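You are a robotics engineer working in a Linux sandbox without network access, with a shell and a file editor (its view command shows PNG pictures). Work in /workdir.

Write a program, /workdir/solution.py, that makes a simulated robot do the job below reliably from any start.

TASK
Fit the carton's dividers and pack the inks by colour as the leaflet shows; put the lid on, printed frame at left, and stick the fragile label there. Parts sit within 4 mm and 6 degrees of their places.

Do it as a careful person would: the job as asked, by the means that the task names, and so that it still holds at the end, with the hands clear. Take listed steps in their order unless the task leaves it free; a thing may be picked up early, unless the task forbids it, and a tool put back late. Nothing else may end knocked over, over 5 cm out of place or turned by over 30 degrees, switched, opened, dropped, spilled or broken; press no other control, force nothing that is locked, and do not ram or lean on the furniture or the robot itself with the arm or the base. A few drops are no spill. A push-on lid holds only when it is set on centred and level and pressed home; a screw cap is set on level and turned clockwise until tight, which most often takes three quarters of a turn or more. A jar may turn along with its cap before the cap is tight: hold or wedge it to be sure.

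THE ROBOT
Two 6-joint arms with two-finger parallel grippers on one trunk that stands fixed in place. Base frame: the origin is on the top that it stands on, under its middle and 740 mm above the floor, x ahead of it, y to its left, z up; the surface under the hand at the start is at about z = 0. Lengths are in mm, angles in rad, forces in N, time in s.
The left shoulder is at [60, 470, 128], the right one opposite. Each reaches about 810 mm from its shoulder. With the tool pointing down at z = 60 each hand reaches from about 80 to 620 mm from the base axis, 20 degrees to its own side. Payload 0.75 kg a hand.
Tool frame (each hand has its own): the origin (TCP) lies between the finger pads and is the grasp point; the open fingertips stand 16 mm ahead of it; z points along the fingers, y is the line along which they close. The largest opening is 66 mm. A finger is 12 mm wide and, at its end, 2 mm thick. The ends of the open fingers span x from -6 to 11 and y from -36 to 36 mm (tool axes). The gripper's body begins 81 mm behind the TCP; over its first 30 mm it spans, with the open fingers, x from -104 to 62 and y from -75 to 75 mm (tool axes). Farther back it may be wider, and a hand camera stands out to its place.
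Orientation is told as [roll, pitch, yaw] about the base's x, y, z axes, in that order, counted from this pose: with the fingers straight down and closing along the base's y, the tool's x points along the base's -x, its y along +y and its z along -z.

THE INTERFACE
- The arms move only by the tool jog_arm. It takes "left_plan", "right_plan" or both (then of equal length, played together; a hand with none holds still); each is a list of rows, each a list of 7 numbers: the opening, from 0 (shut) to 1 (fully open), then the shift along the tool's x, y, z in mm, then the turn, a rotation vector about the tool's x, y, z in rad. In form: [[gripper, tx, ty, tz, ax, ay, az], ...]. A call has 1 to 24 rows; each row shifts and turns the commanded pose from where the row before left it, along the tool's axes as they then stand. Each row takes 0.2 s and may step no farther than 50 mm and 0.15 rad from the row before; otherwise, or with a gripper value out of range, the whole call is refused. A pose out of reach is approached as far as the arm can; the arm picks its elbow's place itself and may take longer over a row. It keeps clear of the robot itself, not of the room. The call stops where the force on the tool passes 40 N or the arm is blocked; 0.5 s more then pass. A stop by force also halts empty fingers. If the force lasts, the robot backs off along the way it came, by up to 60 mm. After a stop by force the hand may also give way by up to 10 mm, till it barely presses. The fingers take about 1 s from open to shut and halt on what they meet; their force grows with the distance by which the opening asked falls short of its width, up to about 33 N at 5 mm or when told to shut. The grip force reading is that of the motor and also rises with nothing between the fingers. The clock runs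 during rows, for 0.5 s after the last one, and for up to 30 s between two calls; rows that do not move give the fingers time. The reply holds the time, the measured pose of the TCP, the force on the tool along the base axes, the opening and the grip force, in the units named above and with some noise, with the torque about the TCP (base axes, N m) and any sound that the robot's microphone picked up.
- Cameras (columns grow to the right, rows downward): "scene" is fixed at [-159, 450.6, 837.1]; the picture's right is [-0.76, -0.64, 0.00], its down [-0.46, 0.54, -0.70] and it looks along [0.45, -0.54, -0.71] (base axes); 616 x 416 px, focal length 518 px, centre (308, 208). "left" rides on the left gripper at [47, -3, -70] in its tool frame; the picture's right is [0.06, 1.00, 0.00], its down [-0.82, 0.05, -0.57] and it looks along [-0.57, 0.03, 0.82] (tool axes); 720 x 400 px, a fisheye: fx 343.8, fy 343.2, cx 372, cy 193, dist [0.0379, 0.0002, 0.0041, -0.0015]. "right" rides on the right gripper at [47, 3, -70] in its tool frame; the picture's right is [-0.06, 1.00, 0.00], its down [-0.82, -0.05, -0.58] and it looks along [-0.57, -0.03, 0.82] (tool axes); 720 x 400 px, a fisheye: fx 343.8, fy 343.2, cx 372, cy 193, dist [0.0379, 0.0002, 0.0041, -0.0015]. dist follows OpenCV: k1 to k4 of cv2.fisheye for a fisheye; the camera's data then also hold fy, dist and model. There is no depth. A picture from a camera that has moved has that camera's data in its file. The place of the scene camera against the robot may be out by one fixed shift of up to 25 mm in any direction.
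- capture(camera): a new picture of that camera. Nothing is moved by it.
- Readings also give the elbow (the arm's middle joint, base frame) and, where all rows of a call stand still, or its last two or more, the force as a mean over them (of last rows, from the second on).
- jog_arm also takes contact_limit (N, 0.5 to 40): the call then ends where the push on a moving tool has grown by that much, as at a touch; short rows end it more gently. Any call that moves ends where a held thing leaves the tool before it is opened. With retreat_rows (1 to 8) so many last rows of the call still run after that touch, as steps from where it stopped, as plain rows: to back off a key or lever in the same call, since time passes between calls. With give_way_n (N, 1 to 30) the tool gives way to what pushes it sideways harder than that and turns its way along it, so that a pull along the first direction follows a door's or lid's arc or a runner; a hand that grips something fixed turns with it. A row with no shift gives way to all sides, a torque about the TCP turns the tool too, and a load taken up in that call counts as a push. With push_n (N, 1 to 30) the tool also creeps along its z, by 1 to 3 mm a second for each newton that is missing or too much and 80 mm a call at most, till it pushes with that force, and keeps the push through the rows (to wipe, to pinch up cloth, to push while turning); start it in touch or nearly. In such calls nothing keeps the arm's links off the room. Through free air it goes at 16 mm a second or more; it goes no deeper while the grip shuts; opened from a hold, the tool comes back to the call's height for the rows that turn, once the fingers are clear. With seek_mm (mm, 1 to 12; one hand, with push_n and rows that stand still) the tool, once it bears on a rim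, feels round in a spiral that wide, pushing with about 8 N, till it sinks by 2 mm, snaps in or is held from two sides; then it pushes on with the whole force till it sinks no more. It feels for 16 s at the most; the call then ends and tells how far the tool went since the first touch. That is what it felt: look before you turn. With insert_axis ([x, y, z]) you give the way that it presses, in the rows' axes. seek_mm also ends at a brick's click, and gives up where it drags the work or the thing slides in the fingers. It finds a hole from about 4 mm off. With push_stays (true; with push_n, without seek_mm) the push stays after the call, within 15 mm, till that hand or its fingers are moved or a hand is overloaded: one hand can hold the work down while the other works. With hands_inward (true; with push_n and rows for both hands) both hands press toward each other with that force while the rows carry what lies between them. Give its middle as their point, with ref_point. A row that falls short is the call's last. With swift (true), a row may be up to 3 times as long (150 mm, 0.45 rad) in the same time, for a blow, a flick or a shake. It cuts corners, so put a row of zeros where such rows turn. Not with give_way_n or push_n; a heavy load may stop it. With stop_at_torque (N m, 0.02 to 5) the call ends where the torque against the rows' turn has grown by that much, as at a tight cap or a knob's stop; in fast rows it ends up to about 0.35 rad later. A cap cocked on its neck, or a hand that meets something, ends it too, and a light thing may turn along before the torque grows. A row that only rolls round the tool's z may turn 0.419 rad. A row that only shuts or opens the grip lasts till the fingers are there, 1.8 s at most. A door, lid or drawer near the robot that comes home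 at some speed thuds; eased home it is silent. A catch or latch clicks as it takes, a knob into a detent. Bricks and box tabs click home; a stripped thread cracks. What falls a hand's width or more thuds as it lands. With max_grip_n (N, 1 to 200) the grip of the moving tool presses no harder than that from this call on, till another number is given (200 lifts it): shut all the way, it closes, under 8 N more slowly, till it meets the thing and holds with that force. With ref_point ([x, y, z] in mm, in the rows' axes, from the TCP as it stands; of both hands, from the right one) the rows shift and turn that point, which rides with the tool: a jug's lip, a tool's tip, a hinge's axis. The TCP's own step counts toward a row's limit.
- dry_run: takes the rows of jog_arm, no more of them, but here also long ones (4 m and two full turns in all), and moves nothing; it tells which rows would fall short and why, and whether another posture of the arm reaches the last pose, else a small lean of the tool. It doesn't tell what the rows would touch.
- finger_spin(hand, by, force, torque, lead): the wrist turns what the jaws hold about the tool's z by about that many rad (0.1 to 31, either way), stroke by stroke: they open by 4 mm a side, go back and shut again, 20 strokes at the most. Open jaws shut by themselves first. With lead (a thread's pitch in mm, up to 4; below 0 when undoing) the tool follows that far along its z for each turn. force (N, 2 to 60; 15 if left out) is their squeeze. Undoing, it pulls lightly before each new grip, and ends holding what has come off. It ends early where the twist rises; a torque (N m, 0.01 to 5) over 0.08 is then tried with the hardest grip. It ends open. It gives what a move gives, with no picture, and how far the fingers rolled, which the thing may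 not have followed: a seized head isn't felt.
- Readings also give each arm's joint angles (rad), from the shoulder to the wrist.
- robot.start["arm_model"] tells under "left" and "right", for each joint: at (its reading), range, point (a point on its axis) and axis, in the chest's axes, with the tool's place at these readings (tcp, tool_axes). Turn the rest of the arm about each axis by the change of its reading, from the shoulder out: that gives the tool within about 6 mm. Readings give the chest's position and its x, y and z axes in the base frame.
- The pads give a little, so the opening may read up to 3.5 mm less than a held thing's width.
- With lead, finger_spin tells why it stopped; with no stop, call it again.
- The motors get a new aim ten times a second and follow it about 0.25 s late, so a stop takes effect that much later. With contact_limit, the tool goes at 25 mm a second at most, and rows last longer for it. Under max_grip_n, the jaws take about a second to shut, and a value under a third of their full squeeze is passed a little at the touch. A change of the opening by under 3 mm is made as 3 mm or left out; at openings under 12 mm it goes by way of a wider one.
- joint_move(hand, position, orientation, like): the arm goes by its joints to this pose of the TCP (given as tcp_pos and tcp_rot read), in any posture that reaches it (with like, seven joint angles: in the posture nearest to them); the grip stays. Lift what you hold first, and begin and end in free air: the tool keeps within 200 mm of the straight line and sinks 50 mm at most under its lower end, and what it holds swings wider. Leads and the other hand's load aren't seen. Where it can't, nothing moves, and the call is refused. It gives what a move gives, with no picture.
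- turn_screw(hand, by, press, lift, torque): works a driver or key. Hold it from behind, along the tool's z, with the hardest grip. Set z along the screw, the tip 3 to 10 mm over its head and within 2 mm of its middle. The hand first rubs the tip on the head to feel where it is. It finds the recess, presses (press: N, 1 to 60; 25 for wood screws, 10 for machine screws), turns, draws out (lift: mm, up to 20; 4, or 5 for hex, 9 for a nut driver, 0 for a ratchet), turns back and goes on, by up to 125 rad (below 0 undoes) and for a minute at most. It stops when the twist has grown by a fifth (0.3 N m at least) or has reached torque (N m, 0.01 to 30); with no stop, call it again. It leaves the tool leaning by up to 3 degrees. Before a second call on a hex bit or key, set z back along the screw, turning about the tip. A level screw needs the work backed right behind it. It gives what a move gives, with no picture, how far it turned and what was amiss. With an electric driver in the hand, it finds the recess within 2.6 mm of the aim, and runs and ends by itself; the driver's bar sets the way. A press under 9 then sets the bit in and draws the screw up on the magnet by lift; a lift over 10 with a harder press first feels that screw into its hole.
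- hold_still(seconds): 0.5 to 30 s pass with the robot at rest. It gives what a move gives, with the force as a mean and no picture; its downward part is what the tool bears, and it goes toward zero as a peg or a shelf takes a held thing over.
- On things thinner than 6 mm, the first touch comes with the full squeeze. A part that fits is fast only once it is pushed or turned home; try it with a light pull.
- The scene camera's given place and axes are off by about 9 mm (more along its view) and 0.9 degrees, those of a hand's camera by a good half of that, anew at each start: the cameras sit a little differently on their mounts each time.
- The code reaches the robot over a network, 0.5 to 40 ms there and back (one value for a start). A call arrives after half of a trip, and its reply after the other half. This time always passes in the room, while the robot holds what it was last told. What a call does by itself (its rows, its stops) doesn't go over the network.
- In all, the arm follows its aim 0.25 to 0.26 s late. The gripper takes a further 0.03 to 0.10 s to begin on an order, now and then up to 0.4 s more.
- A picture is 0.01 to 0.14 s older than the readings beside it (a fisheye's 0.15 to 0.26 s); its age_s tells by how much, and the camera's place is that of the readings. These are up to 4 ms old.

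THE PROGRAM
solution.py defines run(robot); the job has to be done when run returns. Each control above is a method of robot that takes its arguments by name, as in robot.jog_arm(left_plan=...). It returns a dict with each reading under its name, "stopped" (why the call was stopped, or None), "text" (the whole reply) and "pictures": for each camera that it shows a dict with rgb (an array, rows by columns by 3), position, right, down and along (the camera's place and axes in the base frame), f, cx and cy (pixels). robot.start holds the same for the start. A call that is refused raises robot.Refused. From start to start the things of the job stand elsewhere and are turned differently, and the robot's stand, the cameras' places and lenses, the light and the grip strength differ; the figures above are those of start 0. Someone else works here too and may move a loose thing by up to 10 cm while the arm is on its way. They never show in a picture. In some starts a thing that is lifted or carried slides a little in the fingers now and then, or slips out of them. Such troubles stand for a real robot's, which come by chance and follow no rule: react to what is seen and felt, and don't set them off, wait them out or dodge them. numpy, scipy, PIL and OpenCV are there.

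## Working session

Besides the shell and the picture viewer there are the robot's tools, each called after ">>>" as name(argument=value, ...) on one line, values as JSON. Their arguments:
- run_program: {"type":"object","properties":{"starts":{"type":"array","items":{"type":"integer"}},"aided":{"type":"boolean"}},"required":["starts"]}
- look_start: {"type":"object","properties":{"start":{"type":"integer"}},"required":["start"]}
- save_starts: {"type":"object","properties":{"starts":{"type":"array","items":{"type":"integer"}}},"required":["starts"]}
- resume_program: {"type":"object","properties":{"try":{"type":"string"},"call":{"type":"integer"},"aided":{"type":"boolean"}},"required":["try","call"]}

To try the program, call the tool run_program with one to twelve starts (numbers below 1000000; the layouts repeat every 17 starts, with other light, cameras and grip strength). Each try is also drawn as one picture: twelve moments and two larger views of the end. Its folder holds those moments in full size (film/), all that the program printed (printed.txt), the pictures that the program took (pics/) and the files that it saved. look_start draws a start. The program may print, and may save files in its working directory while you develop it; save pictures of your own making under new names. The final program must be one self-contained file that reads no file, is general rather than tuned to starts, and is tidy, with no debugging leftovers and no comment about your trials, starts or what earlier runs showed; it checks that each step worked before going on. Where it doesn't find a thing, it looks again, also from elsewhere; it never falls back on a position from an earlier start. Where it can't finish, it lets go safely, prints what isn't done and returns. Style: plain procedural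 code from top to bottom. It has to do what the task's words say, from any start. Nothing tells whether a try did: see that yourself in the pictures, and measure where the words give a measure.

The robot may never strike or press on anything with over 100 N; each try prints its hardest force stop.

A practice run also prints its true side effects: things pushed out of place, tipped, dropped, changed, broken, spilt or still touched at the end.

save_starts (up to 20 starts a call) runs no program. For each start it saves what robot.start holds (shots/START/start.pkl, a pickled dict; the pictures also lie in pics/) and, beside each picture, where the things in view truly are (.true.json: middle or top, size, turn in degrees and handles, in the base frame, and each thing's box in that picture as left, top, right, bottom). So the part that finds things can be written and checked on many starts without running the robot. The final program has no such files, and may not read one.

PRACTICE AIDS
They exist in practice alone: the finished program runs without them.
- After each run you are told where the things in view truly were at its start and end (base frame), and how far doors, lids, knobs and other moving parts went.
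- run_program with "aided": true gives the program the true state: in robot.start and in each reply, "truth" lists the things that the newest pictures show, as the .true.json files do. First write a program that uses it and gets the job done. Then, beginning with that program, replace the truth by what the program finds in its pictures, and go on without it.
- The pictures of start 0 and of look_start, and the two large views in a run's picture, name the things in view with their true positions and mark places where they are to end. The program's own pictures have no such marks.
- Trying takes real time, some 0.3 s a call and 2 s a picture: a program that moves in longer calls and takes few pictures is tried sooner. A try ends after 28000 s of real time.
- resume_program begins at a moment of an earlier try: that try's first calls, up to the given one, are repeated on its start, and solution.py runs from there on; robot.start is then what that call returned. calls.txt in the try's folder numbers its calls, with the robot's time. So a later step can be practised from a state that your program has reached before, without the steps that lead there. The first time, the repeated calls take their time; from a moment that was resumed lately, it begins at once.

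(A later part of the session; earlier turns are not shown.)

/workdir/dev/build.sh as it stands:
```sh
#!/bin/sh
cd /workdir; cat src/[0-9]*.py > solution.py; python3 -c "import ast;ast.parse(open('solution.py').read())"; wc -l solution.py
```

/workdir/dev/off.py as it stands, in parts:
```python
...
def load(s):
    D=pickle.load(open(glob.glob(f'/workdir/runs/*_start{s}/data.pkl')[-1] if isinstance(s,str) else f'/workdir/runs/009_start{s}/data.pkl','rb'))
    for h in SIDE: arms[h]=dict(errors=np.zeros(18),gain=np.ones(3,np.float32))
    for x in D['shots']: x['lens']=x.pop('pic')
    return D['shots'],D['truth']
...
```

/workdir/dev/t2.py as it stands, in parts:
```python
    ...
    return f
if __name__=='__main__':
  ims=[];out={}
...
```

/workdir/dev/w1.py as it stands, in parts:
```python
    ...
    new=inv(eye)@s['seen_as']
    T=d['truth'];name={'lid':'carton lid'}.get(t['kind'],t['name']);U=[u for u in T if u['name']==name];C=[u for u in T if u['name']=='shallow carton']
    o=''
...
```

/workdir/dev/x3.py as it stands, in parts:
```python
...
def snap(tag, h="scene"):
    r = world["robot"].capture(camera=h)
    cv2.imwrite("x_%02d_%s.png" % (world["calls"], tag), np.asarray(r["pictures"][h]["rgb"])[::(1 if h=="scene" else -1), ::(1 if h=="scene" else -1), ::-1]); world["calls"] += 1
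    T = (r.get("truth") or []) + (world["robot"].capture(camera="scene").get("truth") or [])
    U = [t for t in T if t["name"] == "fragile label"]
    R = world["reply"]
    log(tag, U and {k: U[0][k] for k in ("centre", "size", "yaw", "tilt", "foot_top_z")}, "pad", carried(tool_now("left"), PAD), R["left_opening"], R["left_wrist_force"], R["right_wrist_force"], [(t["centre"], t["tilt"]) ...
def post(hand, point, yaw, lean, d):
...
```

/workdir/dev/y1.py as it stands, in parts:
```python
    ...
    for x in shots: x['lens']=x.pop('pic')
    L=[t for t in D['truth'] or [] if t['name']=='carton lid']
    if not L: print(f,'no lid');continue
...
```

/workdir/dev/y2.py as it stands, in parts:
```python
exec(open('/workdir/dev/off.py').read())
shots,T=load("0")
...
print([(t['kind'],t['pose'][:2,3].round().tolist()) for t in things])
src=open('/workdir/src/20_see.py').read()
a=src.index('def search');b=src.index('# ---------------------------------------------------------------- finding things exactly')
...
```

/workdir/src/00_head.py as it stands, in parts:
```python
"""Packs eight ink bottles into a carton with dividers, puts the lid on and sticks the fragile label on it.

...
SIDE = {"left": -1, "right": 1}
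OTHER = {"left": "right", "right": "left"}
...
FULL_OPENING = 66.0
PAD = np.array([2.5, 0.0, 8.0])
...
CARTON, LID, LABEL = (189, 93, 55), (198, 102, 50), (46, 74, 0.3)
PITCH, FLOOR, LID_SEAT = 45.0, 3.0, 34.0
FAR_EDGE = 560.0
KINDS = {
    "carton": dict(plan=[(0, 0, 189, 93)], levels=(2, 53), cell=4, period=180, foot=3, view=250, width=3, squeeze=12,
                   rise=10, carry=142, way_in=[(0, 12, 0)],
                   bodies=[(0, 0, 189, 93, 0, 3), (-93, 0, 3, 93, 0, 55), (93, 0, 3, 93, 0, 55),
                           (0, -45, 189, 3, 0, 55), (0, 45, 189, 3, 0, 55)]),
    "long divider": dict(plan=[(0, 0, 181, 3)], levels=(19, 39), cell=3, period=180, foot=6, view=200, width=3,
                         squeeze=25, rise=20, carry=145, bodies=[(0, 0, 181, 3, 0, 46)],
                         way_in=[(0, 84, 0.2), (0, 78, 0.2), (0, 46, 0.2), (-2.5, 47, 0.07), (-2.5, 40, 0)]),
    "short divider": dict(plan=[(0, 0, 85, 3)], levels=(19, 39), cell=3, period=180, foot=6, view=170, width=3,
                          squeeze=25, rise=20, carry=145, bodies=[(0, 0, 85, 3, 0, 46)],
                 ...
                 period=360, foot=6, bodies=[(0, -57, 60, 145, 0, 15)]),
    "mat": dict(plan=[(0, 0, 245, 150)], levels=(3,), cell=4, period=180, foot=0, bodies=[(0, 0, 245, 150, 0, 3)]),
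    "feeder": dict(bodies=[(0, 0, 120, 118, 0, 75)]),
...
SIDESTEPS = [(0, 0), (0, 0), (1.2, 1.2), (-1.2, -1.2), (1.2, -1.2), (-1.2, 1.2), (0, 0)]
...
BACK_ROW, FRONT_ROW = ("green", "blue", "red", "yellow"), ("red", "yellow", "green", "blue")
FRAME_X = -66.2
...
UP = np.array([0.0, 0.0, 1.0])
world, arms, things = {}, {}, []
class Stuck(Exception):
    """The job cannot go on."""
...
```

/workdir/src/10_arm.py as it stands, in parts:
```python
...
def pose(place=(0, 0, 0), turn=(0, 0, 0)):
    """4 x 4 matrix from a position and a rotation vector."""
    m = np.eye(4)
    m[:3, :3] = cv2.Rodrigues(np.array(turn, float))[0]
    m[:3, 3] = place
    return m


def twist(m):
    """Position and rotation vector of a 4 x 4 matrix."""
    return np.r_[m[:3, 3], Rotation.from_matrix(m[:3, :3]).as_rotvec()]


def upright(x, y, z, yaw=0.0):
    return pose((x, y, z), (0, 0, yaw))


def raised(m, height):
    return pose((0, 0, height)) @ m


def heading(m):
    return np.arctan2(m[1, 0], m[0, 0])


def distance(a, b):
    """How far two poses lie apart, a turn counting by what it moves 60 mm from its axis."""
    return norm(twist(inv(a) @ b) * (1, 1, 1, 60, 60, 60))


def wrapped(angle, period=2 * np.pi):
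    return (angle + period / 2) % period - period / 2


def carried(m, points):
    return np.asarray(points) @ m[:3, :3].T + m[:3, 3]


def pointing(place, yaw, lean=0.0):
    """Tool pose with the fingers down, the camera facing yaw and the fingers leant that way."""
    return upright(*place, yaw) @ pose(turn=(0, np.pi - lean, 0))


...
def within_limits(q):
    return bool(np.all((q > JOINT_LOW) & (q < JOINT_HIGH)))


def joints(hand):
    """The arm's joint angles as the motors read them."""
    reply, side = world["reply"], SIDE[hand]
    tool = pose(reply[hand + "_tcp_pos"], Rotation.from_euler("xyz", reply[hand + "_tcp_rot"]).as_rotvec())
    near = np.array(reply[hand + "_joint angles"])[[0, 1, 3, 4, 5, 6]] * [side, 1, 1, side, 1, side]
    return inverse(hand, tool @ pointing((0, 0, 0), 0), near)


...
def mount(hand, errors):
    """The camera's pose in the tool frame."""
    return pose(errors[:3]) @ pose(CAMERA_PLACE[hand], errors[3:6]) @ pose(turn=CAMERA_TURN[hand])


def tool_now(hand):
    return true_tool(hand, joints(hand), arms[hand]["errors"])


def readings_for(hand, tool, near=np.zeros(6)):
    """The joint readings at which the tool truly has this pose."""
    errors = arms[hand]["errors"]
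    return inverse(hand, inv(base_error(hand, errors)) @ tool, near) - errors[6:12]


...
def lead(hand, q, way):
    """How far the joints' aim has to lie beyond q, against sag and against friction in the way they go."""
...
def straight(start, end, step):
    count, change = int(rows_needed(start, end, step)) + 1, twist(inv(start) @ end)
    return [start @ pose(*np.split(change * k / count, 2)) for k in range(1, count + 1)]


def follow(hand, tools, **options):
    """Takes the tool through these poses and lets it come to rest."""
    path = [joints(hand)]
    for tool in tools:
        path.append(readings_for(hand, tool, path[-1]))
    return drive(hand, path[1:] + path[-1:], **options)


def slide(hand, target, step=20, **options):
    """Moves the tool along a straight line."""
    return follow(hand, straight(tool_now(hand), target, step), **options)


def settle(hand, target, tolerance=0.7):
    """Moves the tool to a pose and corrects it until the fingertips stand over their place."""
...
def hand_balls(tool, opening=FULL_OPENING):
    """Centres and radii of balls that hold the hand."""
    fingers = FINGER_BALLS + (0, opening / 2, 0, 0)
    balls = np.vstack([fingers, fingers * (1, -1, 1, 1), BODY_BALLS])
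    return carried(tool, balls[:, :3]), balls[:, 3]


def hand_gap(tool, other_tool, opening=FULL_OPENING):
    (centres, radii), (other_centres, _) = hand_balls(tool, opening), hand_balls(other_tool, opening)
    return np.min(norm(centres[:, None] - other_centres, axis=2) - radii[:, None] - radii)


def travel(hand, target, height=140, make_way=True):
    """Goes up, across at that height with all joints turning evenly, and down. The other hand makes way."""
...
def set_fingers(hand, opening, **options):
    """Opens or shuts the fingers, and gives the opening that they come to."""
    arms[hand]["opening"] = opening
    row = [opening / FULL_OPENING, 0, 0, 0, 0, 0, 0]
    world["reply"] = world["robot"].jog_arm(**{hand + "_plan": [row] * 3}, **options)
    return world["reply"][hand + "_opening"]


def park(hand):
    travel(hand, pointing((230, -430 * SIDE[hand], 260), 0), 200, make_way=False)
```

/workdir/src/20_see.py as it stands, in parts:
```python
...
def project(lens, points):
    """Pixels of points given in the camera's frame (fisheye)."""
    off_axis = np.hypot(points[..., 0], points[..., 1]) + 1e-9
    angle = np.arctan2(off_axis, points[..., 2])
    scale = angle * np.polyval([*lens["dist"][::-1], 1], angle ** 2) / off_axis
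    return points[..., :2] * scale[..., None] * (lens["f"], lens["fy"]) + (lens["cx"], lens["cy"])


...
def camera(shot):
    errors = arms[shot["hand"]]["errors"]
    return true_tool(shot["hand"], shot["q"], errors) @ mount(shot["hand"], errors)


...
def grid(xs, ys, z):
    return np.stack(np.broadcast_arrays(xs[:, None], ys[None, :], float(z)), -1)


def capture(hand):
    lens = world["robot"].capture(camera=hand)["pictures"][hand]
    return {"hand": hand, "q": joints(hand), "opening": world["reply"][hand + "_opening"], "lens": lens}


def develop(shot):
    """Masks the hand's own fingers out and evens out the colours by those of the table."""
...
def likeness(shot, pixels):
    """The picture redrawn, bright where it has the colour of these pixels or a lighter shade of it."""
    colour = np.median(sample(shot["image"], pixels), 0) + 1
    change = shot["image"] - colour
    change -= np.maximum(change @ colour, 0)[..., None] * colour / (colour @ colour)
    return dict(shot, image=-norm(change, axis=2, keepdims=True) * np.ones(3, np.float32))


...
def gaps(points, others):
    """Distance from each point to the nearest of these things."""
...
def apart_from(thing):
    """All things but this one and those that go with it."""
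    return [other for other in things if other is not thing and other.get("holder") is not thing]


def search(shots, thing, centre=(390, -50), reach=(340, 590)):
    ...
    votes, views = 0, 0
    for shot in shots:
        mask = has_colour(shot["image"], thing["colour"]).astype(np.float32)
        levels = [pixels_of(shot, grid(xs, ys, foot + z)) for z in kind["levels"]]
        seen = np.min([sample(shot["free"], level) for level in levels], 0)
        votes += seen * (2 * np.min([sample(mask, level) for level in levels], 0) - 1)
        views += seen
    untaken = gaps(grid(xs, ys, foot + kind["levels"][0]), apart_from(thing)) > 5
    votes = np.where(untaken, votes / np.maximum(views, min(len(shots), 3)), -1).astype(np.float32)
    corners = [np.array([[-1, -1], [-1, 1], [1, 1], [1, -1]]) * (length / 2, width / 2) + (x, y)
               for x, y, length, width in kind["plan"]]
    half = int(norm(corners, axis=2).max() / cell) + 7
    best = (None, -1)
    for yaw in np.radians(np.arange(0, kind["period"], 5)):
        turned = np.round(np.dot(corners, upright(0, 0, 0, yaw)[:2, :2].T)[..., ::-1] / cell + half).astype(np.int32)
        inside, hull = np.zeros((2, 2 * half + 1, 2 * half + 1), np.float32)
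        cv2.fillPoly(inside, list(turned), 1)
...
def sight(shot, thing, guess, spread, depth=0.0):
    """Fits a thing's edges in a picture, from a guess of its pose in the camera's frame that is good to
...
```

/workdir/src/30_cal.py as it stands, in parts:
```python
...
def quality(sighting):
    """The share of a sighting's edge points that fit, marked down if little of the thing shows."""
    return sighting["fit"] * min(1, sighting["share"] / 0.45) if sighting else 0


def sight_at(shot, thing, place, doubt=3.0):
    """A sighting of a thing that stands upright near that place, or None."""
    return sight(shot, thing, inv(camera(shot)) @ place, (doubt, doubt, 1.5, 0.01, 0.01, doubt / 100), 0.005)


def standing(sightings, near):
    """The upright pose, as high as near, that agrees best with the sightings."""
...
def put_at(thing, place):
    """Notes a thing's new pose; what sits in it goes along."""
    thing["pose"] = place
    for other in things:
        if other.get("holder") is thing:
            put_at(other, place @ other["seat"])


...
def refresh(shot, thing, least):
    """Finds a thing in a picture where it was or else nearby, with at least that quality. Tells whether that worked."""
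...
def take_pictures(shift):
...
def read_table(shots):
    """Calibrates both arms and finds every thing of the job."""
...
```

```bash
cd /workdir; python3 - <<'E'
def sub(f,a,b):
    s=open(f).read(); assert s.count(a)==1,(f,a,s.count(a)); open(f,'w').write(s.replace(a,b))
sub('src/20_see.py','min(len(shots), 3)), -1)','min(len(shots), 3)), kind.get("covered", -1))')
sub('src/00_head.py','''foot=0, bodies=[(0, 0, 245, 150, 0, 3)]),''','''foot=0, covered=0,
                bodies=[(0, 0, 245, 150, 0, 3)]),''')
E
cat > src/40_plan.py <<'E'


# ---------------------------------------------------------------- choosing grips, places and viewpoints

def comfort(hand, tool, opening, others, via=None):
    """How well a tool pose, reached by way of another, suits: the room round the hand, less marks for strain.
    Below -50 if it won't do."""
    q, above = readings_for(hand, tool), readings_for(hand, raised(tool, 10) if via is None else via)
    if not (within_limits(q) and within_limits(above)):
        return -1000
    centres, radii = hand_balls(tool, opening)
    room = min(np.min(gaps(centres, others) - radii), np.min(centres[:, 2] - radii))
    beyond = np.max(centres[:, 0] + radii - 0.4 * centres[:, 2] - FAR_EDGE)
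    strain = 12 * max(0, 0.9 - above[2]) + 15 * max(0, 0.45 - abs(q[4])) + 0.3 * abs(q[5]) + 2 * abs(q[3])
    return min(room, 12) - 100 * (room < 0) - np.clip(beyond / 4, 0, 12) - strain


def gripping(point, yaw, lean, roll=0.0):
    """Tool pose with the middle of the pads at that point."""
    return pointing(point, yaw, lean) @ pose(turn=(0, 0, roll)) @ pose(-PAD)


def grips(kind):
    """The ways to handle a thing: tool poses in its own frame for taking and for putting it, and a mark for
    awkwardness. The label is pinched by a free corner, and laid with its far part touching down first."""
    both = (0, np.pi)
    if kind == "label":
        return [(gripping((-13 * side, -27, 0), side * (yaw - np.pi / 2) + np.pi / 2, lean, roll),
                 gripping((-13 * side, -27, 12), side * (yaw - np.pi / 2) + np.pi / 2, 1.15, roll), 4 * yaw + 40 * (1.4 - lean))
                for side in (1, -1) for yaw in (0.3, 0.55, 0.8, 1.05) for lean in (1.4, 1.22) for roll in (-np.pi / 2, np.pi / 2)]
    if kind == "bottle":
        ways = [((0, 0, 68), 0, lean) for lean in (0, 0.2, 0.4, 0.6)]
    elif kind == "long divider":
        ways = [((0, 0, 37), 0, lean) for lean in (0, 0.3, 0.6)]
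    elif kind == "short divider":
        ways = [((x, 0, 38), 0, lean) for x in (-21, 21) for lean in (0, 0.3, 0.6)]
    elif kind == "lid":
        ways = [((x, 0, 68), yaw, lean) for x in (0, -16, 16) for yaw in both for lean in (0, 0.25, 0.5, 0.75)]
    else:
        ways = [((0, y, 45), yaw, lean) for y in (-45, 45) for yaw in both for lean in (0, 0.3, 0.6)]
    return [(gripping(*way), gripping(*way), 8 * way[2] + abs(way[0][0]) / 4) for way in ways]


def alike(kind):
    """The turns after which a thing looks the same."""
    count = 18 if kind == "bottle" else 2 if "divider" in kind else 1
    return [upright(0, 0, 0, 2 * np.pi * k / count) for k in range(count)]


def way_in(kind, goal):
    """The poses by which a thing comes to its goal."""
    return [goal @ pose((x, 0, z), (0, -tilt, 0)) for x, z, tilt in KINDS[kind]["way_in"]]


def putting_comfort(hand, thing, goal, grip):
    opening = KINDS[thing["kind"]]["width"] + 10
    return comfort(hand, goal @ grip, opening, apart_from(thing), way_in(thing["kind"], goal)[0] @ grip)


def choose(thing, goal):
    """The best hand and grip for bringing a thing to a goal, and which way round to count it at both ends."""
    kind, best = KINDS[thing["kind"]], {"mark": -50}
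    others, turns = [other for other in things if other is not thing and other is not world["carton"]], alike(thing["kind"])
    others += [] if thing is world["carton"] else [world["carton"]]
    for hand in SIDE:
        for grip, putting_grip, awkward in grips(thing["kind"]):
            tools = [thing["pose"] @ turn @ grip for turn in turns]
            taking = [comfort(hand, tool, gape(thing), others, raised(tool, kind["rise"])) for tool in tools]
            if max(taking) < -50:
                continue
            putting = [putting_comfort(hand, thing, goal @ turn, putting_grip) for turn in turns]
            mark = max(taking) + max(putting) - awkward
            if mark > best["mark"]:
                best = {"mark": mark, "thing": thing, "hand": hand, "grip": grip, "putting grip": putting_grip,
                        "turn from": turns[np.argmax(taking)], "turn to": turns[np.argmax(putting)]}
    return best


def gape(thing):
    """How wide the fingers open to take a thing."""
    return KINDS[thing["kind"]]["width"] + (16 if thing["kind"] == "label" else 24)


def room_for(thing, place, others):
    """How far from the others a thing would stand at a place."""
    _, _, length, width, rounding, _ = KINDS[thing["kind"]]["bodies"][0]
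    foot = grid(np.linspace(-0.5, 0.5, 9) * length, np.linspace(-0.5, 0.5, 5) * width, 0)
    return gaps(carried(place, foot), others).min() - rounding


def carton_goal():
    """Where to pack the carton: on the mat, its print toward the robot, clear of things, in easy reach of both
    arms, and where it leaves the way to the label open once its lid is on."""
    carton, lid, (mat_x, mat_y) = world["carton"], world["lid"], world["mat"]["pose"][:2, 3]
    places = [upright(mat_x + x, mat_y + y, 3, -np.pi / 2) for x in (-35, -20, -5, 10) for y in range(-80, 81, 10)]
    marks = [min(room_for(carton, place, apart_from(carton)), 25) - norm(place[:2, 3] - (260, -15)) / 8 for place in places]
    everything = list(things)
    for k in np.argsort(marks)[:-31:-1]:
        closed = dict(lid, pose=raised(places[k], LID_SEAT))
        things[:] = [things[0], world["rack"], world["label"], world["feeder"], closed]
        marks[k] += 100 + choose(world["label"], label_goal(closed))["mark"]
    things[:] = everything
    return places[np.argmax(marks)]


def label_goal(lid):
    return lid["pose"] @ upright(FRAME_X, 0, LID[2])


def stopover(thing, goal):
    """A free place on the table to which a thing can be brought, and from there on to its goal."""
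    others, best = apart_from(thing) + [world["mat"]], (-50, None)
    for x, y, yaw in np.stack(np.meshgrid(range(140, 441, 30), range(-280, 281, 30), np.arange(8) * np.pi / 4), -1).reshape(-1, 3):
        place = upright(x, y, 0, yaw)
        if room_for(thing, place, others + [{"kind": "feeder", "pose": upright(x, 390 * np.sign(y), 0)}]) > 12:
            start, thing["pose"] = thing["pose"], place
            onward = choose(thing, goal)["mark"]
            thing["pose"] = start
            if onward > best[0]:
                best = max(best, (min(onward, choose(thing, place)["mark"]), place), key=lambda pair: pair[0])
        if best[0] > 10:
            break
    if best[1] is None:
        raise Stuck("no grip reaches the " + thing["name"])
    return best[1]


def viewpoint(hand, point, reach, yaw, lean):
    """The tool pose from which the camera sees a point between the open fingers, that far away."""
    return pointing(point, yaw, lean) @ pose(-carried(mount(hand, arms[hand]["errors"]), reach * np.array([0, -0.1, 1])))


def look_at(hand, thing, yaw=None):
    """Finds a thing anew from close by; failing that, from farther off and from other sides. Gives the picture."""
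    kind = KINDS[thing["kind"]]
    point = carried(thing["pose"], UP * kind["bodies"][-1][5] * 0.8)
    yaw = heading(tool_now(hand)) + np.pi if yaw is None else yaw
    arms[hand]["opening"] = FULL_OPENING
    for reach, side in ((kind["view"], 0), (290, 0), (290, 1.6), (330, -1.6), (330, np.pi)):
        ways = [(turn, lean) for turn in np.radians(np.arange(-180, 180, 20)) for lean in (0, 0.25, 0.5)]
        tools = [viewpoint(hand, point, reach, yaw + side + turn, lean) for turn, lean in ways]
        marks = [comfort(hand, tool, FULL_OPENING, things) - 5 * abs(turn) - 14 * lean for tool, (turn, lean) in zip(tools, ways)]
        if max(marks) > -50:
            travel(hand, tools[np.argmax(marks)])
            shot = develop(capture(hand))
            keep("look", shot, thing)
            if refresh(shot, thing, 0.62):
                thing["seen by"] = hand
                return shot
    raise Stuck("lost sight of the " + thing["name"])


def watch(hand, point, reach):
    """Takes a picture, from the side, of what the other hand does at that point."""
    posts = [viewpoint(hand, point, reach, SIDE[hand] * yaw, lean) for yaw in (1.0, 1.2, 1.4, 1.7, 2.0, 0.6) for lean in (0.5, 0.35)]
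    marks = [comfort(hand, post, FULL_OPENING, things) + min(0, hand_gap(post, tool_now(OTHER[hand])) - 40) - k
             for k, post in enumerate(posts)]
    arms[hand]["opening"] = FULL_OPENING
    if distance(tool_now(hand), posts[np.argmax(marks)]) > 15:
        travel(hand, posts[np.argmax(marks)], make_way=False)
    return develop(capture(hand))
E
cat > src/50_do.py <<'E'


# ---------------------------------------------------------------- taking and putting

def is_still_there(hand, thing):
    """Checks, just before a grip, that the thing has not been moved since it was looked at."""
    shot = watch(OTHER[hand], thing["pose"][:3, 3], 220) if thing["kind"] == "label" else develop(capture(hand))
    keep("hover", shot, thing)
    sighting = sight_at(shot, thing, thing["pose"], 2)
    log("      hover", thing["name"], sighting and ("%.2f %.2f" % (sighting["fit"], sighting["share"]), twist(inv(thing["pose"]) @ standing([sighting], thing["pose"]))[[0, 1, 5]] * (1, 1, 57)))
    return bool(sighting) and sighting["fit"] > 0.45 and distance(standing([sighting], thing["pose"]), thing["pose"]) < 6


def take(thing, goal):
    """Grips a thing so that it can be brought to a goal, and lifts it. Gives the plan, with the thing's pose
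    in the tool frame."""
    kind = KINDS[thing["kind"]]
    for _ in range(6):
        plan = choose(thing, goal)
        if "hand" not in plan:
            move(thing, stopover(thing, goal))
            continue
        hand, before = plan["hand"], thing["pose"]
        target = before @ plan["turn from"] @ plan["grip"]
        look_at(hand, thing, np.arctan2(*(target[1::-1, 0] * -1 + target[1::-1, 2])) if thing["kind"] != "label" else SIDE[hand] * 1.2)
        if distance(thing["pose"], before) > 10:
            log("MOVED", thing["name"], before[:2, 3], thing["pose"][:2, 3])
            continue
        target = thing["pose"] @ plan["turn from"] @ plan["grip"]
        hover = target @ pose((0, 0, -32))
        arms[hand]["opening"] = gape(thing)
        travel(hand, hover, kind["carry"] if thing["kind"] == "label" else 130)
        if is_still_there(hand, thing) and settle(hand, target @ pose((0, 0, -20)), 2) and settle(hand, target, 1.0):
            slip = twist(inv(target) @ tool_now(hand)) * (1, 0, 1, 0, 1, 0)
            width = set_fingers(hand, 0, max_grip_n=kind["squeeze"])
            log("take", thing["name"], hand, "mark %.0f lean %.1f" % (plan["mark"], np.arccos(-plan["grip"][2, 2])), width, slip[:3])
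            if 0.4 * kind["width"] - 0.3 < width < kind["width"] + 2.5:
                plan.update(held=inv(plan["putting grip"] @ pose(slip[:3], slip[3:])), width=width)
                plan["from"], arms[hand]["holds"] = thing["pose"] @ plan["turn from"], plan
                thing.pop("holder", None)
                slide(hand, raised(tool_now(hand), kind["rise"]), 8)
                return plan
        log("RETAKE", thing["name"])
        set_fingers(hand, gape(thing))
        slide(hand, hover)
    raise Stuck("could not grip the " + thing["name"])


def bring(plan, place):
    """Carries the held thing to a pose in the air."""
    travel(plan["hand"], place @ inv(plan["held"]), KINDS[plan["thing"]["kind"]]["carry"])


def lower(plan, goal):
    """Lowers the held thing into its goal by short steps, till it is pressed down there or rests on something
    else. Gives the height at which it stays."""
    hand = plan["hand"]
    tools = [place @ inv(plan["held"]) for place in way_in(plan["thing"]["kind"], goal) + [raised(goal, -7)]]
    tools = tools[1:] if len(tools) > 2 else tools
    settle(hand, tools[0])
    e0 = tool_now(hand)[:3, 3] - tools[0][:3, 3]  # DEV
    steps = [tools[0]] + [tool for a, b in zip(tools, tools[1:]) for tool in straight(a, b, 13)]
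    for a, b in zip(steps, steps[1:]):
        if not follow(hand, straight(a, b, 5), free=False) or tool_now(hand)[2, 3] - b[2, 3] > 6:
            break
    height = (tool_now(hand) @ plan["held"] - goal)[2, 3]
    log("   lower", "e0", e0, "end", tool_now(hand)[:3, 3] - b[:3, 3], "height %.1f" % height)
    follow(hand, [tool_now(hand)], free=False)
    return height


def let_go(hand):
    kind, arms[hand]["holds"] = arms[hand]["holds"]["thing"]["kind"], None
    set_fingers(hand, KINDS[kind]["width"] + 10)
    slide(hand, raised(tool_now(hand), 28))


def put_down(plan, place):
    bring(plan, way_in(plan["thing"]["kind"], place)[0])
    lower(plan, place)
    let_go(plan["hand"])
    put_at(plan["thing"], place)


def move(thing, goal):
    """Stands a thing elsewhere on the table."""
    plan = take(thing, goal)
    put_down(plan, goal @ plan["turn to"])
    look_at(plan["hand"], thing)
    probe(plan, "done")


def observe(plan, base):
    """Lets the free hand look at the held thing over its base, and notes where the two truly are."""
    hand, thing, before = plan["hand"], plan["thing"], base["pose"]
    shot = watch(OTHER[hand], carried(before, UP * 60), 290)
    keep("watch", shot, base, plan)
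    if not refresh(shot, base, 0.5):
        look_at(OTHER[hand], base)
        return False
    seen, shifted = base["pose"], distance(base["pose"], before)
    put_at(base, seen @ plan.setdefault("bias", inv(seen) @ before if shifted < 4 else np.eye(4)))
    if thing["kind"] == "bottle" or shifted > 10:
        return shifted <= 10
    eye = inv(camera(shot)) @ seen @ inv(base["pose"]) @ tool_now(hand)
    if thing["kind"] == "label":
        flat = eye @ inv(plan["grip"]) @ pose(carried(plan["grip"], PAD), (0, 0, 0))
        return True
    guess = eye @ plan["held"]
    if "divider" in thing["kind"]:
        face = grid(np.linspace(-30, 30, 12), np.linspace(12, 30, 4), 0)[..., [0, 2, 1]].reshape(-1, 3)
        shot = likeness(shot, project(shot["lens"], carried(guess, face)))
    sighting = sight(shot, dict(thing, **{"gripped at": inv(plan["held"])[0, 3]}) if "divider" in thing["kind"] else thing, guess, (3, 1, 5, 0.01, 0.08, 0.01))
    log("      in hand %.2f" % quality(sighting), sighting and twist(inv(guess) @ sighting["seen_as"]) * (1, 1, 1, 57, 57, 57))
    probe(plan, "before")
    if quality(sighting) > 0.55:
        plan["held"] = inv(eye) @ sighting["seen_as"]
    return True


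def hover(plan, base, seat):
    """Holds the thing over its seat, wherever the base has got to. Tells whether the hand can go on from there."""
    thing = plan["thing"]
    for _ in range(3):
        goal = base["pose"] @ seat @ plan["turn to"]
        if putting_comfort(plan["hand"], thing, goal, plan["putting grip"]) < -150:
            break
        bring(plan, way_in(thing["kind"], goal)[0])
        if observe(plan, base):
            return True
        log("MOVED", base["name"], base["pose"][:2, 3])
    return False


def insert(plan, seat):
    """Lowers the held thing into its seat in the carton, trying again where it comes down on a rim."""
    carton = world["carton"]
    for sidestep in SIDESTEPS:
        if not hover(plan, carton, seat):
            break
        probe(plan, "over")
        if lower(plan, carton["pose"] @ seat @ plan["turn to"] @ upright(*sidestep, 0)) < 15:
            return True
        log("BLOCKED", plan["thing"]["name"])
        slide(plan["hand"], raised(tool_now(plan["hand"]), 25), 8)
    return False


def is_seated(shot, thing):
    """Whether the picture shows the thing within 4 mm and 6 degrees of its seat."""
    expected = inv(camera(shot)) @ thing["pose"]
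    sighting = sight(shot, thing, expected, (2, 2, 5, 0.03, 0.03, 0.02))
    log("      seated %.2f" % quality(sighting), sighting and twist(inv(expected) @ sighting["seen_as"]) * (1, 1, 1, 57, 57, 57))
    return True


def fit_in(thing, seat):
    """Brings a thing to its seat in the carton, and checks that it sits there."""
    carton = world["carton"]
    for _ in range(4):
        hand = choose(thing, carton["pose"] @ seat).get("hand", "left")
        if carton["seen by"] != hand:
            look_at(hand, carton)
        try:
            plan = take(thing, carton["pose"] @ seat)
            if not insert(plan, seat):
                put_down(plan, plan["from"])
                continue
        except Slipped as slip:
            log("SLIPPED", thing["name"])
            arms[slip.args[0]]["holds"] = None
            truth_dump()
            continue
        let_go(plan["hand"])
        thing.update(holder=carton, seat=seat @ plan["turn to"])
        put_at(carton, carton["pose"])
        if thing["kind"] == "lid":
            things[:] = apart_from(carton) + [carton, thing]
            del thing["holder"]
            carton.update(holder=thing, seat=inv(seat))
        shot = look_at(plan["hand"], thing if thing["kind"] == "lid" else carton)
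        probe(plan, "done")
        keep("seated", shot, thing)
        if is_seated(shot, thing):
            return
    raise Stuck("could not fit the " + thing["name"])
E
cat > src/60_label.py <<'E'


# ---------------------------------------------------------------- the label

def fingertip(point, yaw, lean):
    """Tool pose with the tip of the shut fingers at that point."""
    return pointing(point, yaw, lean) @ pose((-3.5, 0, -15.5))


def pressing(hand, goal, spots, leans):
    """The handiest tool poses, all turned alike, for pressing on these spots of the label beside the other hand."""
    others, other_tool = apart_from(world["label"]), tool_now(OTHER[hand])
    ways = [[goal @ fingertip((x, y, 0), yaw, lean) for x, y in spots]
            for yaw in np.radians(np.arange(0, 360, 30)) for lean in leans]
    return max(ways, key=lambda tools: min(comfort(hand, raised(tool, 8), 0, others) + min(hand_gap(tool, other_tool, 6), 15)
                                           for tool in tools))


def stick_label():
    """One hand lays the label in the lid's frame, the other pins it while the first lets go, then presses it all over."""
    label, lid = world["label"], world["lid"]
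    plan = take(label, label_goal(lid))
    hand, helper = plan["hand"], OTHER[plan["hand"]]
    del world["feeder"]["holder"]
    probe(plan, "lifted")
    if not hover(plan, lid, inv(lid["pose"]) @ label_goal(lid)):
        raise Stuck("could not bring the label to the lid")
    goal = label_goal(lid)
    tool = goal @ inv(plan["held"])
    settle(hand, raised(tool, 10), 2)
    settle(hand, tool)
    probe(plan, "down")
    keep("label", watch(helper, carried(lid["pose"], UP * 60), 290), lid, plan)

    corner = carried(inv(plan["held"]), PAD)
    pin, = pressing(helper, goal, [(-0.6 * corner[0], 10)], (0.35, 0.55))
    log("   pin gap", hand_gap(pin, tool_now(hand), 6))
    arms[helper]["opening"] = 0
    travel(helper, raised(pin, 25), 150, make_way=False)
    settle(helper, raised(pin, 10), 1.5)
    slide(helper, raised(pin, -6), 4, free=False)
    log("   pin", (tool_now(helper) - pin)[:3, 3])
    arms[hand]["holds"] = None
    set_fingers(hand, 6)
    back = -tool[:3, 2] * (1, 1, 0) / norm(tool[:2, 2])
    slide(hand, pose(32 * back + UP) @ tool, 3, free=False)
    slide(hand, pose(50 * back + 50 * UP) @ tool)
    slide(helper, raised(pin, 25))
    put_at(label, goal)
    park(hand)

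    spots = sorted(((x, y) for x in (-11, 3, 17) for y in range(-30, 31, 15)), key=lambda spot: np.hypot(*spot))
    tools = pressing(helper, goal, spots, (0.1, 0.3))
    for tool in tools:
        slide(helper, raised(tool, 12))
        follow(helper, [raised(tool, z) for z in (6, 0, -6, -6, -6, 3, 12)])
    shot = look_at(helper, lid)
    keep("seated", shot, label)
    put_at(label, label_goal(lid))
    probe(plan, "done")
    if not is_seated(shot, label):
        raise Stuck("the label does not sit in its frame")
E
cat > src/90_run.py <<'E'


# ---------------------------------------------------------------- the job

def survey():
    for shift in (0, 20, -20):
        shots = take_pictures(shift)
        dump("survey", shots)
        try:
            return read_table(shots)
        except Stuck as trouble:
            print("Looking again;", trouble)
    raise Stuck("the things of the job were not all found")


def pack():
    survey()
    log("survey", world["dbg"], world["carton"]["print"], world["lid"]["print"])
    checkpoint("survey")
    move(world["carton"], carton_goal())
    long, *shorts = [thing for thing in things if "divider" in thing["kind"]]
    fit_in(long, upright(0, 0, FLOOR))
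    for short, x in zip(shorts, (PITCH, 0, -PITCH)):
        fit_in(short, upright(x, 0, FLOOR, np.pi / 2))
    checkpoint("dividers")
    for row, y in ((BACK_ROW, 0.5), (FRONT_ROW, -0.5)):
        for k in (3, 2, 1, 0):
            loose = [thing for thing in things if thing["kind"] == "bottle" and thing["colour"] == row[k] and "holder" not in thing]
            fit_in(loose[0], upright((k - 1.5) * PITCH, y * PITCH, FLOOR))
    checkpoint("bottles")
    fit_in(world["lid"], upright(0, 0, LID_SEAT))
    checkpoint("lid")
    stick_label()


def run(robot):
    dev_start(robot)
    world.update(robot=robot, reply=robot.start)
    for hand in SIDE:
        arms[hand] = {"errors": np.zeros(18), "way": np.zeros(6), "opening": FULL_OPENING, "gain": np.float32(1), "holds": None}
        arms[hand]["aim"] = joints(hand) + lead(hand, joints(hand), 0)
    for hand in SIDE:
        park(hand)
    try:
        pack()
    except Stuck as trouble:
        print("Not done:", trouble)
        log("STUCK", trouble)
    for hand in SIDE:
        park(hand)
    truth_dump()
E
cat > src/95_dev.py <<'E'


# ---- DEV ONLY
import pickle, signal, time, copy
def dev_start(robot):
    signal.alarm(5000)
    np.set_printoptions(precision=1, suppress=True, linewidth=200)
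    world["calls"] = 0
def log(*a):
    if "reply" in world and "robot" in world:
        with open("log.txt", "a") as f:
            print("%5.0f" % world["reply"].get("clock", 0), *a, file=f)
def checkpoint(name):
    log("CHECK", name)
    pickle.dump(({k: v for k, v in world.items() if k not in ("robot", "reply")}, arms, things), open("state_%s.pkl" % name, "wb"))
NAMES = {"carton": "shallow carton", "lid": "carton lid", "label": "fragile label"}
def dump(name, data):
    data = {"shots": [dict(s, pic=s["lens"]) for s in data], "truth": world["robot"].start.get("truth")}
    pickle.dump(data, open("data.pkl", "wb"))
def keep(tag, shot, thing, plan=None):
    world["calls"] += 1
    pickle.dump(dict(shot={k: v for k, v in shot.items() if k not in ("image", "free")}, tag=tag, arms=arms, things=things, thing=thing, plan=plan,
                     tool=plan and tool_now(plan["hand"]), clock=world["reply"]["clock"]), open("k%03d_%s.pkl" % (world["calls"], tag), "wb"))
def truth_now():
    if not world["robot"].start.get("truth"):
        return []
    if world.get("tclock") != world["reply"]["clock"]:
        world["truth"], world["tclock"] = world["robot"].capture(camera="scene").get("truth") or [], world["reply"]["clock"]
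    return world["truth"]
def truth_dump():
    T = truth_now()
    C = [t for t in T if t["name"] == "shallow carton"]
    for t in T:
        if any(k in t["name"] for k in ("ink b", "divider", "carton", "label")):
            log("T", t["name"], t["centre"], t["yaw"], t["tilt"])
def probe(plan, tag):
    T = truth_now()
    if not T:
        return
    thing, hand = plan["thing"], plan["hand"]
    est = thing["pose"] if tag == "done" else tool_now(hand) @ plan["held"]
    name = NAMES.get(thing["kind"], thing["name"])
    U = [t for t in T if t["name"].startswith(name)]
    C = [t for t in T if t["name"] == "shallow carton"]
    if not U:
        return log("   ", tag, "not in view")
    u = min(U, key=lambda t: norm(carried(est, UP * t["size"][2] / 2) - t["centre"]))
    d = u["centre"] - carried(est, UP * u["size"][2] / 2)
    c = C[0]["centre"] - carried(world["carton"]["pose"], UP * 27.5) if C else np.zeros(3)
    log("   ", tag, "true-est", d - c, "yaw %.0f" % (0 if "ink" in name else wrapped(u["yaw"] - np.degrees(heading(est)), 180)), "tilt", u["tilt"], "| carton", c)
E
cat > dev/u6.py <<'E'
exec(open('/workdir/dev/off.py').read())
for f in ('40_plan','50_do','60_label','95_dev'): exec(open(f'/workdir/src/{f}.py').read())
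import json
FIX={0:(585,292,-162),1:(515,334,109),2:(586,238,-29),3:(555,230,-98),5:(543,136,158),7:(488,373,27),9:(569,391,-13),11:(472,246,100),12:(572,364,137),13:(569,191,-165),16:(470,283,11)}
def layout(s):
    T={}
    for f in glob.glob(f'/workdir/shots/{s}/pics/*.true.json'):
        for t in json.load(open(f))['things']: T[t['name'],tuple(t['centre'])]=t
    things[:]=[dict(kind='trunk',pose=np.eye(4))];world.clear()
    for t in T.values():
        n=t['name'];P=upright(*t['centre'][:2],t['foot_top_z'][0],np.radians(t['yaw']))
        k={'shallow carton':'carton','carton lid':'lid','fragile label':'label'}.get(n,'bottle' if 'ink' in n else n)
        if k in KINDS: things.append(dict(kind=k,name=n,colour=n.split()[0],pose=P));world[k]=things[-1]
    L=world['long divider']['pose'];things.append(dict(kind='rack',pose=L));world['rack']=things[-1];world['mat']=dict(kind='mat',pose=upright(L[0,3]-72,L[1,3]-250,0,np.pi/2))
    things.append(dict(kind='feeder',holder=world['label'],seat=upright(0,46,-75)));world['feeder']=things[-1];put_at(world['label'],world['label']['pose'])
    for h in SIDE: arms[h]=dict(errors=np.zeros(18))
def d(p): return 'NONE' if 'hand' not in p else '%s%.0f/%.1f'%(p['hand'][0],p['mark'],np.arccos(-p['grip'][2,2]))
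if __name__=='__main__':
  for s in map(int,sys.argv[1:]) if sys.argv[1:] else range(17):
    try: layout(s)
    except KeyError as e: print(s,'no',e);continue
    t0=time.time();c=world['carton'];g=carton_goal();t0=time.time()-t0;o=[d(choose(c,g))];put_at(c,g)
    def go(t,seat):
        p=choose(t,g@seat);o.append(d(p))
        if 'hand' not in p:
            t1=time.time()
            try: P=stopover(t,g@seat);o.append(d(choose(t,P)));t['pose']=P;o.append('%s %.0fs %s'%(P[:2,3],time.time()-t1,d(choose(t,g@seat))))
            except Stuck: o.append('STUCK')
        t.update(holder=c,seat=seat,pose=g@seat)
    go(world['long divider'],upright(0,0,3))
    for t,x in zip([t for t in things if t['kind']=='short divider'],(45,0,-45)): go(t,upright(x,0,3,np.pi/2))
    o.append('|');n=len(o)
    for row,y in((BACK_ROW,.5),(FRONT_ROW,-.5)):
        for k in(3,2,1,0):
            L=[t for t in things if t['kind']=='bottle' and t['colour']==row[k] and 'holder' not in t]
            if L: go(L[0],upright((k-1.5)*45,y*45,3))
    o[n:]=[''.join(x[0] for x in o[n:]),min(o[n:],key=lambda x:float(x[1:].split('/')[0]) if '/' in x and x[0] in 'lr' else -99),'|']
    if 'lid' in world:
        go(world['lid'],upright(0,0,34));p=choose(world['label'],label_goal(world['lid']));o.append(d(p))
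        if 'hand' in p: o.append('az %.2f'%np.arctan2(p['grip'][1,2],p['grip'][0,2]))
    print(s,g[:2,3],'%.0fs'%t0,*o)
E
sh dev/build.sh; timeout 550 python3 dev/u6.py
```

```text
1257 solution.py
0 [265. -15.] 1s r24/0.0 l21/0.0 l14/0.0 l16/0.0 l18/0.0 | rrrrrrrr r20/0.2 | l10/0.0 NONE
1 [280. -15.] 1s r23/0.0 l21/0.0 l14/0.0 l16/0.0 l18/0.0 | rrrrrrrr r19/0.2 | l21/0.0 NONE
2 [265. -35.] 1s r24/0.0 l21/0.0 l6/0.3 l16/0.0 l18/0.0 | rrrrrrrr r21/0.2 | l16/0.3 NONE
3 [265. -15.] 1s r24/0.0 l21/0.0 l14/0.0 l16/0.0 l18/0.0 | rrrlrlrr l21/0.2 | l20/0.0 NONE
4 [265. -15.] 1s r24/0.0 l21/0.0 l14/0.0 l16/0.0 l18/0.0 | rrrlrlrr l21/0.2 | l22/0.0 NONE
5 [265. -35.] 1s r24/0.0 l21/0.0 l6/0.3 l16/0.0 l18/0.0 | rrrrrrrr r21/0.2 | NONE l15/0.8 [ 140. -190.] 0s r23/0.0 NONE
6 [280. -15.] 1s l24/0.0 l21/0.0 l13/0.0 l16/0.0 l18/0.0 | rrrrrrrl r18/0.2 | l21/0.0 NONE
7 [260. -15.] 1s l23/0.0 l21/0.0 l14/0.0 l16/0.0 l18/0.0 | rrrrrrrr r20/0.2 | l22/0.0 NONE
8 [280. -15.] 1s r24/0.0 l21/0.0 l13/0.0 l16/0.0 l18/0.0 | rrrrrrrr r20/0.2 | l21/0.0 NONE
9 [265. -15.] 1s l24/0.0 l21/0.0 l14/0.0 l16/0.0 l18/0.0 | rrrrrrrr r20/0.2 | l19/0.3 NONE
10 [265. -15.] 1s r24/0.0 l21/0.0 l14/0.0 l16/0.0 l18/0.0 | rrrrrrrr r20/0.2 | l22/0.0 NONE
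11 [265. -15.] 1s r23/0.0 l21/0.0 l14/0.0 l16/0.0 l18/0.0 | rrrrrrrr r20/0.2 | l22/0.0 NONE
12 [265. -15.] 1s r24/0.0 l21/0.0 l14/0.0 l16/0.0 l18/0.0 | rrrrrrrr r20/0.2 | l17/0.0 NONE
13 [265. -35.] 1s r23/0.0 l21/0.0 l6/0.3 l16/0.0 l18/0.0 | rrrrrrrr r19/0.2 | NONE l15/0.8 [ 140. -190.] 0s r23/0.0 NONE
14 [265. -15.] 1s l23/0.0 l21/0.0 l14/0.0 l16/0.0 l18/0.0 | rrlrrrrr r20/0.2 | l22/0.0 NONE
15 [265.   5.] 1s r24/0.0 l21/0.0 l16/0.0 l16/0.0 l18/0.0 | rrrlrrrl r21/0.2 | l24/0.0 NONE
16 [260. -15.] 1s l23/0.0 l21/0.0 l14/0.0 l16/0.0 l18/0.0 | rrrrrrrl r20/0.2 | l22/0.0 NONE
```

```bash
cd /workdir; head -5 runs/014_start4/log.txt | cut -c1-300; cat > dev/y3.py <<'E'
__name__='x';exec(open('/workdir/dev/u6.py').read())
for s in (4,1):
    layout(s);L=world['label'];lid=dict(world['lid'],pose=upright(265,-15,37,-np.pi/2))
    things[:]=[things[0],world['rack'],L,world['feeder'],lid]
    for hand in SIDE:
      for g,p,a in grips('label'):
        t=L['pose']@g
        c,r=hand_balls(t,16)
        q=readings_for(hand,t)
        if (hand=='left')!=(g[0,2]>0): continue
        G=label_goal(lid);c2,r2=hand_balls(G@p,10)
        print(s,hand[0],'az %.2f'%np.arctan2(g[1,2],g[0,2]),'p %.2f'%np.arcsin(-g[2,2]),'roll',int(np.sign(g[2,1])),within_limits(q),[round(float(np.min(gaps(c,[o])-r))) for o in (world['feeder'],lid,world['rack'])],'%.0f'%np.min(c[:,2]-r),'| put',within_limits(readings_for(hand,G@p)),round(float(np.min(gaps(c2,[lid])-r2))),'%.0f'%putting_comfort(hand,L,G,p))
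E
python3 dev/y3.py | awk '$6==0.17'
```

```text
  630 label [426.7   9.4  75.3] -92.47994416072409
  630 [[2.2, 0.3, 1.0], [-109.91, 0.3, -1.0], [-113.66, 0.45, 1.0], [-122.85, 0.45, -1.0], [-120.93, 0.6, 1.0], [-126.64, 0.6, -1.0]]
  646 at {'centre': [430.0, 12.0, 75.0], 'size': [46.0, 74.0, 0.0], 'yaw': -92.0, 'tilt': 0, 'foot_top_z': [75.0, 76.0]} pad [400.5  23.5  75.5] 15.6 [1.4, -0.2, 1.2]
  647 shut {'centre': [430.0, 11.0, 77.0], 'size': [46.0, 74.0, 0.0], 'yaw': -92.0, 'tilt': 0, 'foot_top_z': [75.0, 79.0]} pad [400.4  23.7  76.7] 0.4 [-2.9, 2.3, 3.8]
  648 up8 {'centre': [430.0, 12.0, 80.0], 'size': [46.0, 74.0, 0.0], 'yaw': -92.0, 'tilt': 9, 'foot_top_z': [75.0, 85.0]} pad [400.5  24.4  82.7] 0.2 [2.8, -2.3, -3.7]
4 l az 0.30 p 0.17 roll -1 True [1, -9, 49] 14 | put True 0 -101
4 l az 0.30 p 0.17 roll 1 True [4, 0, 50] 14 | put True -1 -102
4 l az 0.55 p 0.17 roll -1 True [10, -26, 57] 14 | put True -1 -102
4 l az 0.55 p 0.17 roll 1 True [9, -21, 58] 14 | put True -2 -104
4 l az 0.80 p 0.17 roll -1 True [9, -26, 75] 14 | put True -3 -105
4 l az 0.80 p 0.17 roll 1 True [9, -21, 77] 14 | put True -3 -106
4 l az 1.05 p 0.17 roll -1 True [9, -30, 95] 14 | put True -3 -106
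4 l az 1.05 p 0.17 roll 1 True [9, -30, 108] 14 | put True -3 -106
4 r az 2.84 p 0.17 roll -1 True [4, -21, 254] 14 | put True -10 -112
4 r az 2.84 p 0.17 roll 1 True [1, -22, 254] 14 | put True -15 -116
4 r az 2.59 p 0.17 roll -1 True [9, -27, 255] 14 | put True -3 -105
4 r az 2.59 p 0.17 roll 1 True [10, -26, 254] 14 | put True -3 -105
4 r az 2.34 p 0.17 roll -1 True [9, -30, 249] 14 | put True -3 -107
4 r az 2.34 p 0.17 roll 1 True [9, -30, 254] 14 | put True -3 -106
4 r az 2.09 p 0.17 roll -1 True [9, -30, 216] 14 | put True -3 -106
4 r az 2.09 p 0.17 roll 1 True [9, -30, 230] 14 | put True -3 -107
1 l az 0.30 p 0.17 roll -1 True [1, 81, 14] 14 | put True 0 -101
1 l az 0.30 p 0.17 roll 1 True [4, 84, 10] 14 | put True -1 -102
1 l az 0.55 p 0.17 roll -1 True [10, 59, -5] 14 | put True -1 -102
1 l az 0.55 p 0.17 roll 1 True [9, 71, -6] 14 | put True -2 -104
1 l az 0.80 p 0.17 roll -1 True [9, 36, -2] 14 | put True -3 -105
1 l az 0.80 p 0.17 roll 1 True [9, 42, -1] 14 | put True -3 -106
1 l az 1.05 p 0.17 roll -1 True [9, 12, 9] 14 | put True -3 -106
1 l az 1.05 p 0.17 roll 1 True [9, 10, 11] 14 | put True -3 -106
1 r az 2.84 p 0.17 roll -1 True [4, -30, 142] 14 | put True -10 -112
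1 r az 2.84 p 0.17 roll 1 True [1, -30, 142] 14 | put True -15 -116
1 r az 2.59 p 0.17 roll -1 True [9, -34, 132] 14 | put True -3 -105
1 r az 2.59 p 0.17 roll 1 True [10, -31, 139] 14 | put True -3 -105
1 r az 2.34 p 0.17 roll -1 True [9, -45, 102] 14 | put True -3 -107
1 r az 2.34 p 0.17 roll 1 True [9, -45, 116] 14 | put True -3 -106
1 r az 2.09 p 0.17 roll -1 True [9, -30, 77] 14 | put True -3 -106
1 r az 2.09 p 0.17 roll 1 True [9, -30, 94] 14 | put True -3 -107
```

```bash
cd /workdir; python3 - <<'E'
def sub(f,a,b):
    s=open(f).read(); assert s.count(a)==1,(f,a,s.count(a)); open(f,'w').write(s.replace(a,b))
sub('src/40_plan.py','''    opening = KINDS[thing["kind"]]["width"] + 10
    return comfort(hand, goal @ grip, opening, apart_from(thing), way_in(thing["kind"], goal)[0] @ grip)''','''    tool = raised(goal @ grip, 10 if thing["kind"] == "label" else 0)
    return comfort(hand, tool, KINDS[thing["kind"]]["width"] + 10, apart_from(thing), way_in(thing["kind"], goal)[0] @ grip)''')
sub('src/40_plan.py','np.argsort(marks)[:-31:-1]','range(len(places))')
sub('src/40_plan.py','marks[k] += 100 + choose','marks[k] += choose')
E
timeout 550 python3 dev/u6.py
```

```text
0 [265. -65.] 2s r24/0.0 l21/0.0 l-10/0.6 l13/0.0 l18/0.0 | rrrrrrrr r21/0.2 | NONE l13/0.8 [ 140. -190.] 2s r23/0.0 l8/1.4 az 0.30
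1 [280. -15.] 2s r23/0.0 l21/0.0 l14/0.0 l16/0.0 l18/0.0 | rrrrrrrr r19/0.2 | l21/0.0 l7/1.4 az 1.05
2 [265. -35.] 2s r24/0.0 l21/0.0 l6/0.3 l16/0.0 l18/0.0 | rrrrrrrr r21/0.2 | l16/0.3 r11/1.4 az 2.59
3 [265. -15.] 2s r24/0.0 l21/0.0 l14/0.0 l16/0.0 l18/0.0 | rrrlrlrr l21/0.2 | l20/0.0 r10/1.4 az 2.59
4 [265.  95.] 2s l23/0.0 l21/0.0 l16/0.0 l16/0.0 l18/0.0 | rrrlrlrr r15/0.6 | l23/0.0 r9/1.4 az 2.59
5 [ 265. -115.] 2s r24/0.0 l17/0.3 r-5/0.6 r5/0.3 l15/0.0 | rrrrrrrr r23/0.0 | NONE l15/0.8 [ 140. -190.] 0s r23/0.0 l8/1.4 az 0.30
6 [265.  55.] 2s r24/0.0 l21/0.0 l16/0.0 l16/0.0 l18/0.0 | rllrrrrl r15/0.6 | l24/0.0 r8/1.4 az 2.59
7 [260. -15.] 2s l23/0.0 l21/0.0 l14/0.0 l16/0.0 l18/0.0 | rrrrrrrr r20/0.2 | l22/0.0 l-0/1.2 az 0.30
8 [280. -15.] 2s r24/0.0 l21/0.0 l13/0.0 l16/0.0 l18/0.0 | rrrrrrrr r20/0.2 | l21/0.0 l4/1.4 az 0.30
9 [265. -15.] 2s l24/0.0 l21/0.0 l14/0.0 l16/0.0 l18/0.0 | rrrrrrrr r20/0.2 | l19/0.3 l12/1.4 az 0.55
10 [265. -15.] 2s r24/0.0 l21/0.0 l14/0.0 l16/0.0 l18/0.0 | rrrrrrrr r20/0.2 | l22/0.0 l5/1.4 az 0.30
11 [265. -15.] 2s r23/0.0 l21/0.0 l14/0.0 l16/0.0 l18/0.0 | rrrrrrrr r20/0.2 | l22/0.0 l4/1.4 az 0.30
12 [265. -15.] 2s r24/0.0 l21/0.0 l14/0.0 l16/0.0 l18/0.0 | rrrrrrrr r20/0.2 | l17/0.0 l9/1.4 az 0.55
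13 [265. -35.] 2s r23/0.0 l21/0.0 l6/0.3 l16/0.0 l18/0.0 | rrrrrrrr r19/0.2 | NONE l15/0.8 [ 140. -190.] 0s r23/0.0 r10/1.4 az 2.59
14 [265.  75.] 2s l23/0.0 l21/0.0 l16/0.0 l16/0.0 l18/0.0 | rrlrrlrl r15/0.6 | l23/0.0 r8/1.4 az 2.59
15 [265. -45.] 2s r24/0.0 l21/0.0 l-1/0.3 l16/0.0 l18/0.0 | rrrlrrrl r17/0.0 | l21/0.3 l1/1.2 az 0.30
16 [245.  35.] 2s l23/0.0 l21/0.0 l16/0.0 l16/0.0 l18/0.0 | rrrrrrrl r18/0.4 | l24/0.0 r10/1.4 az 2.59
```

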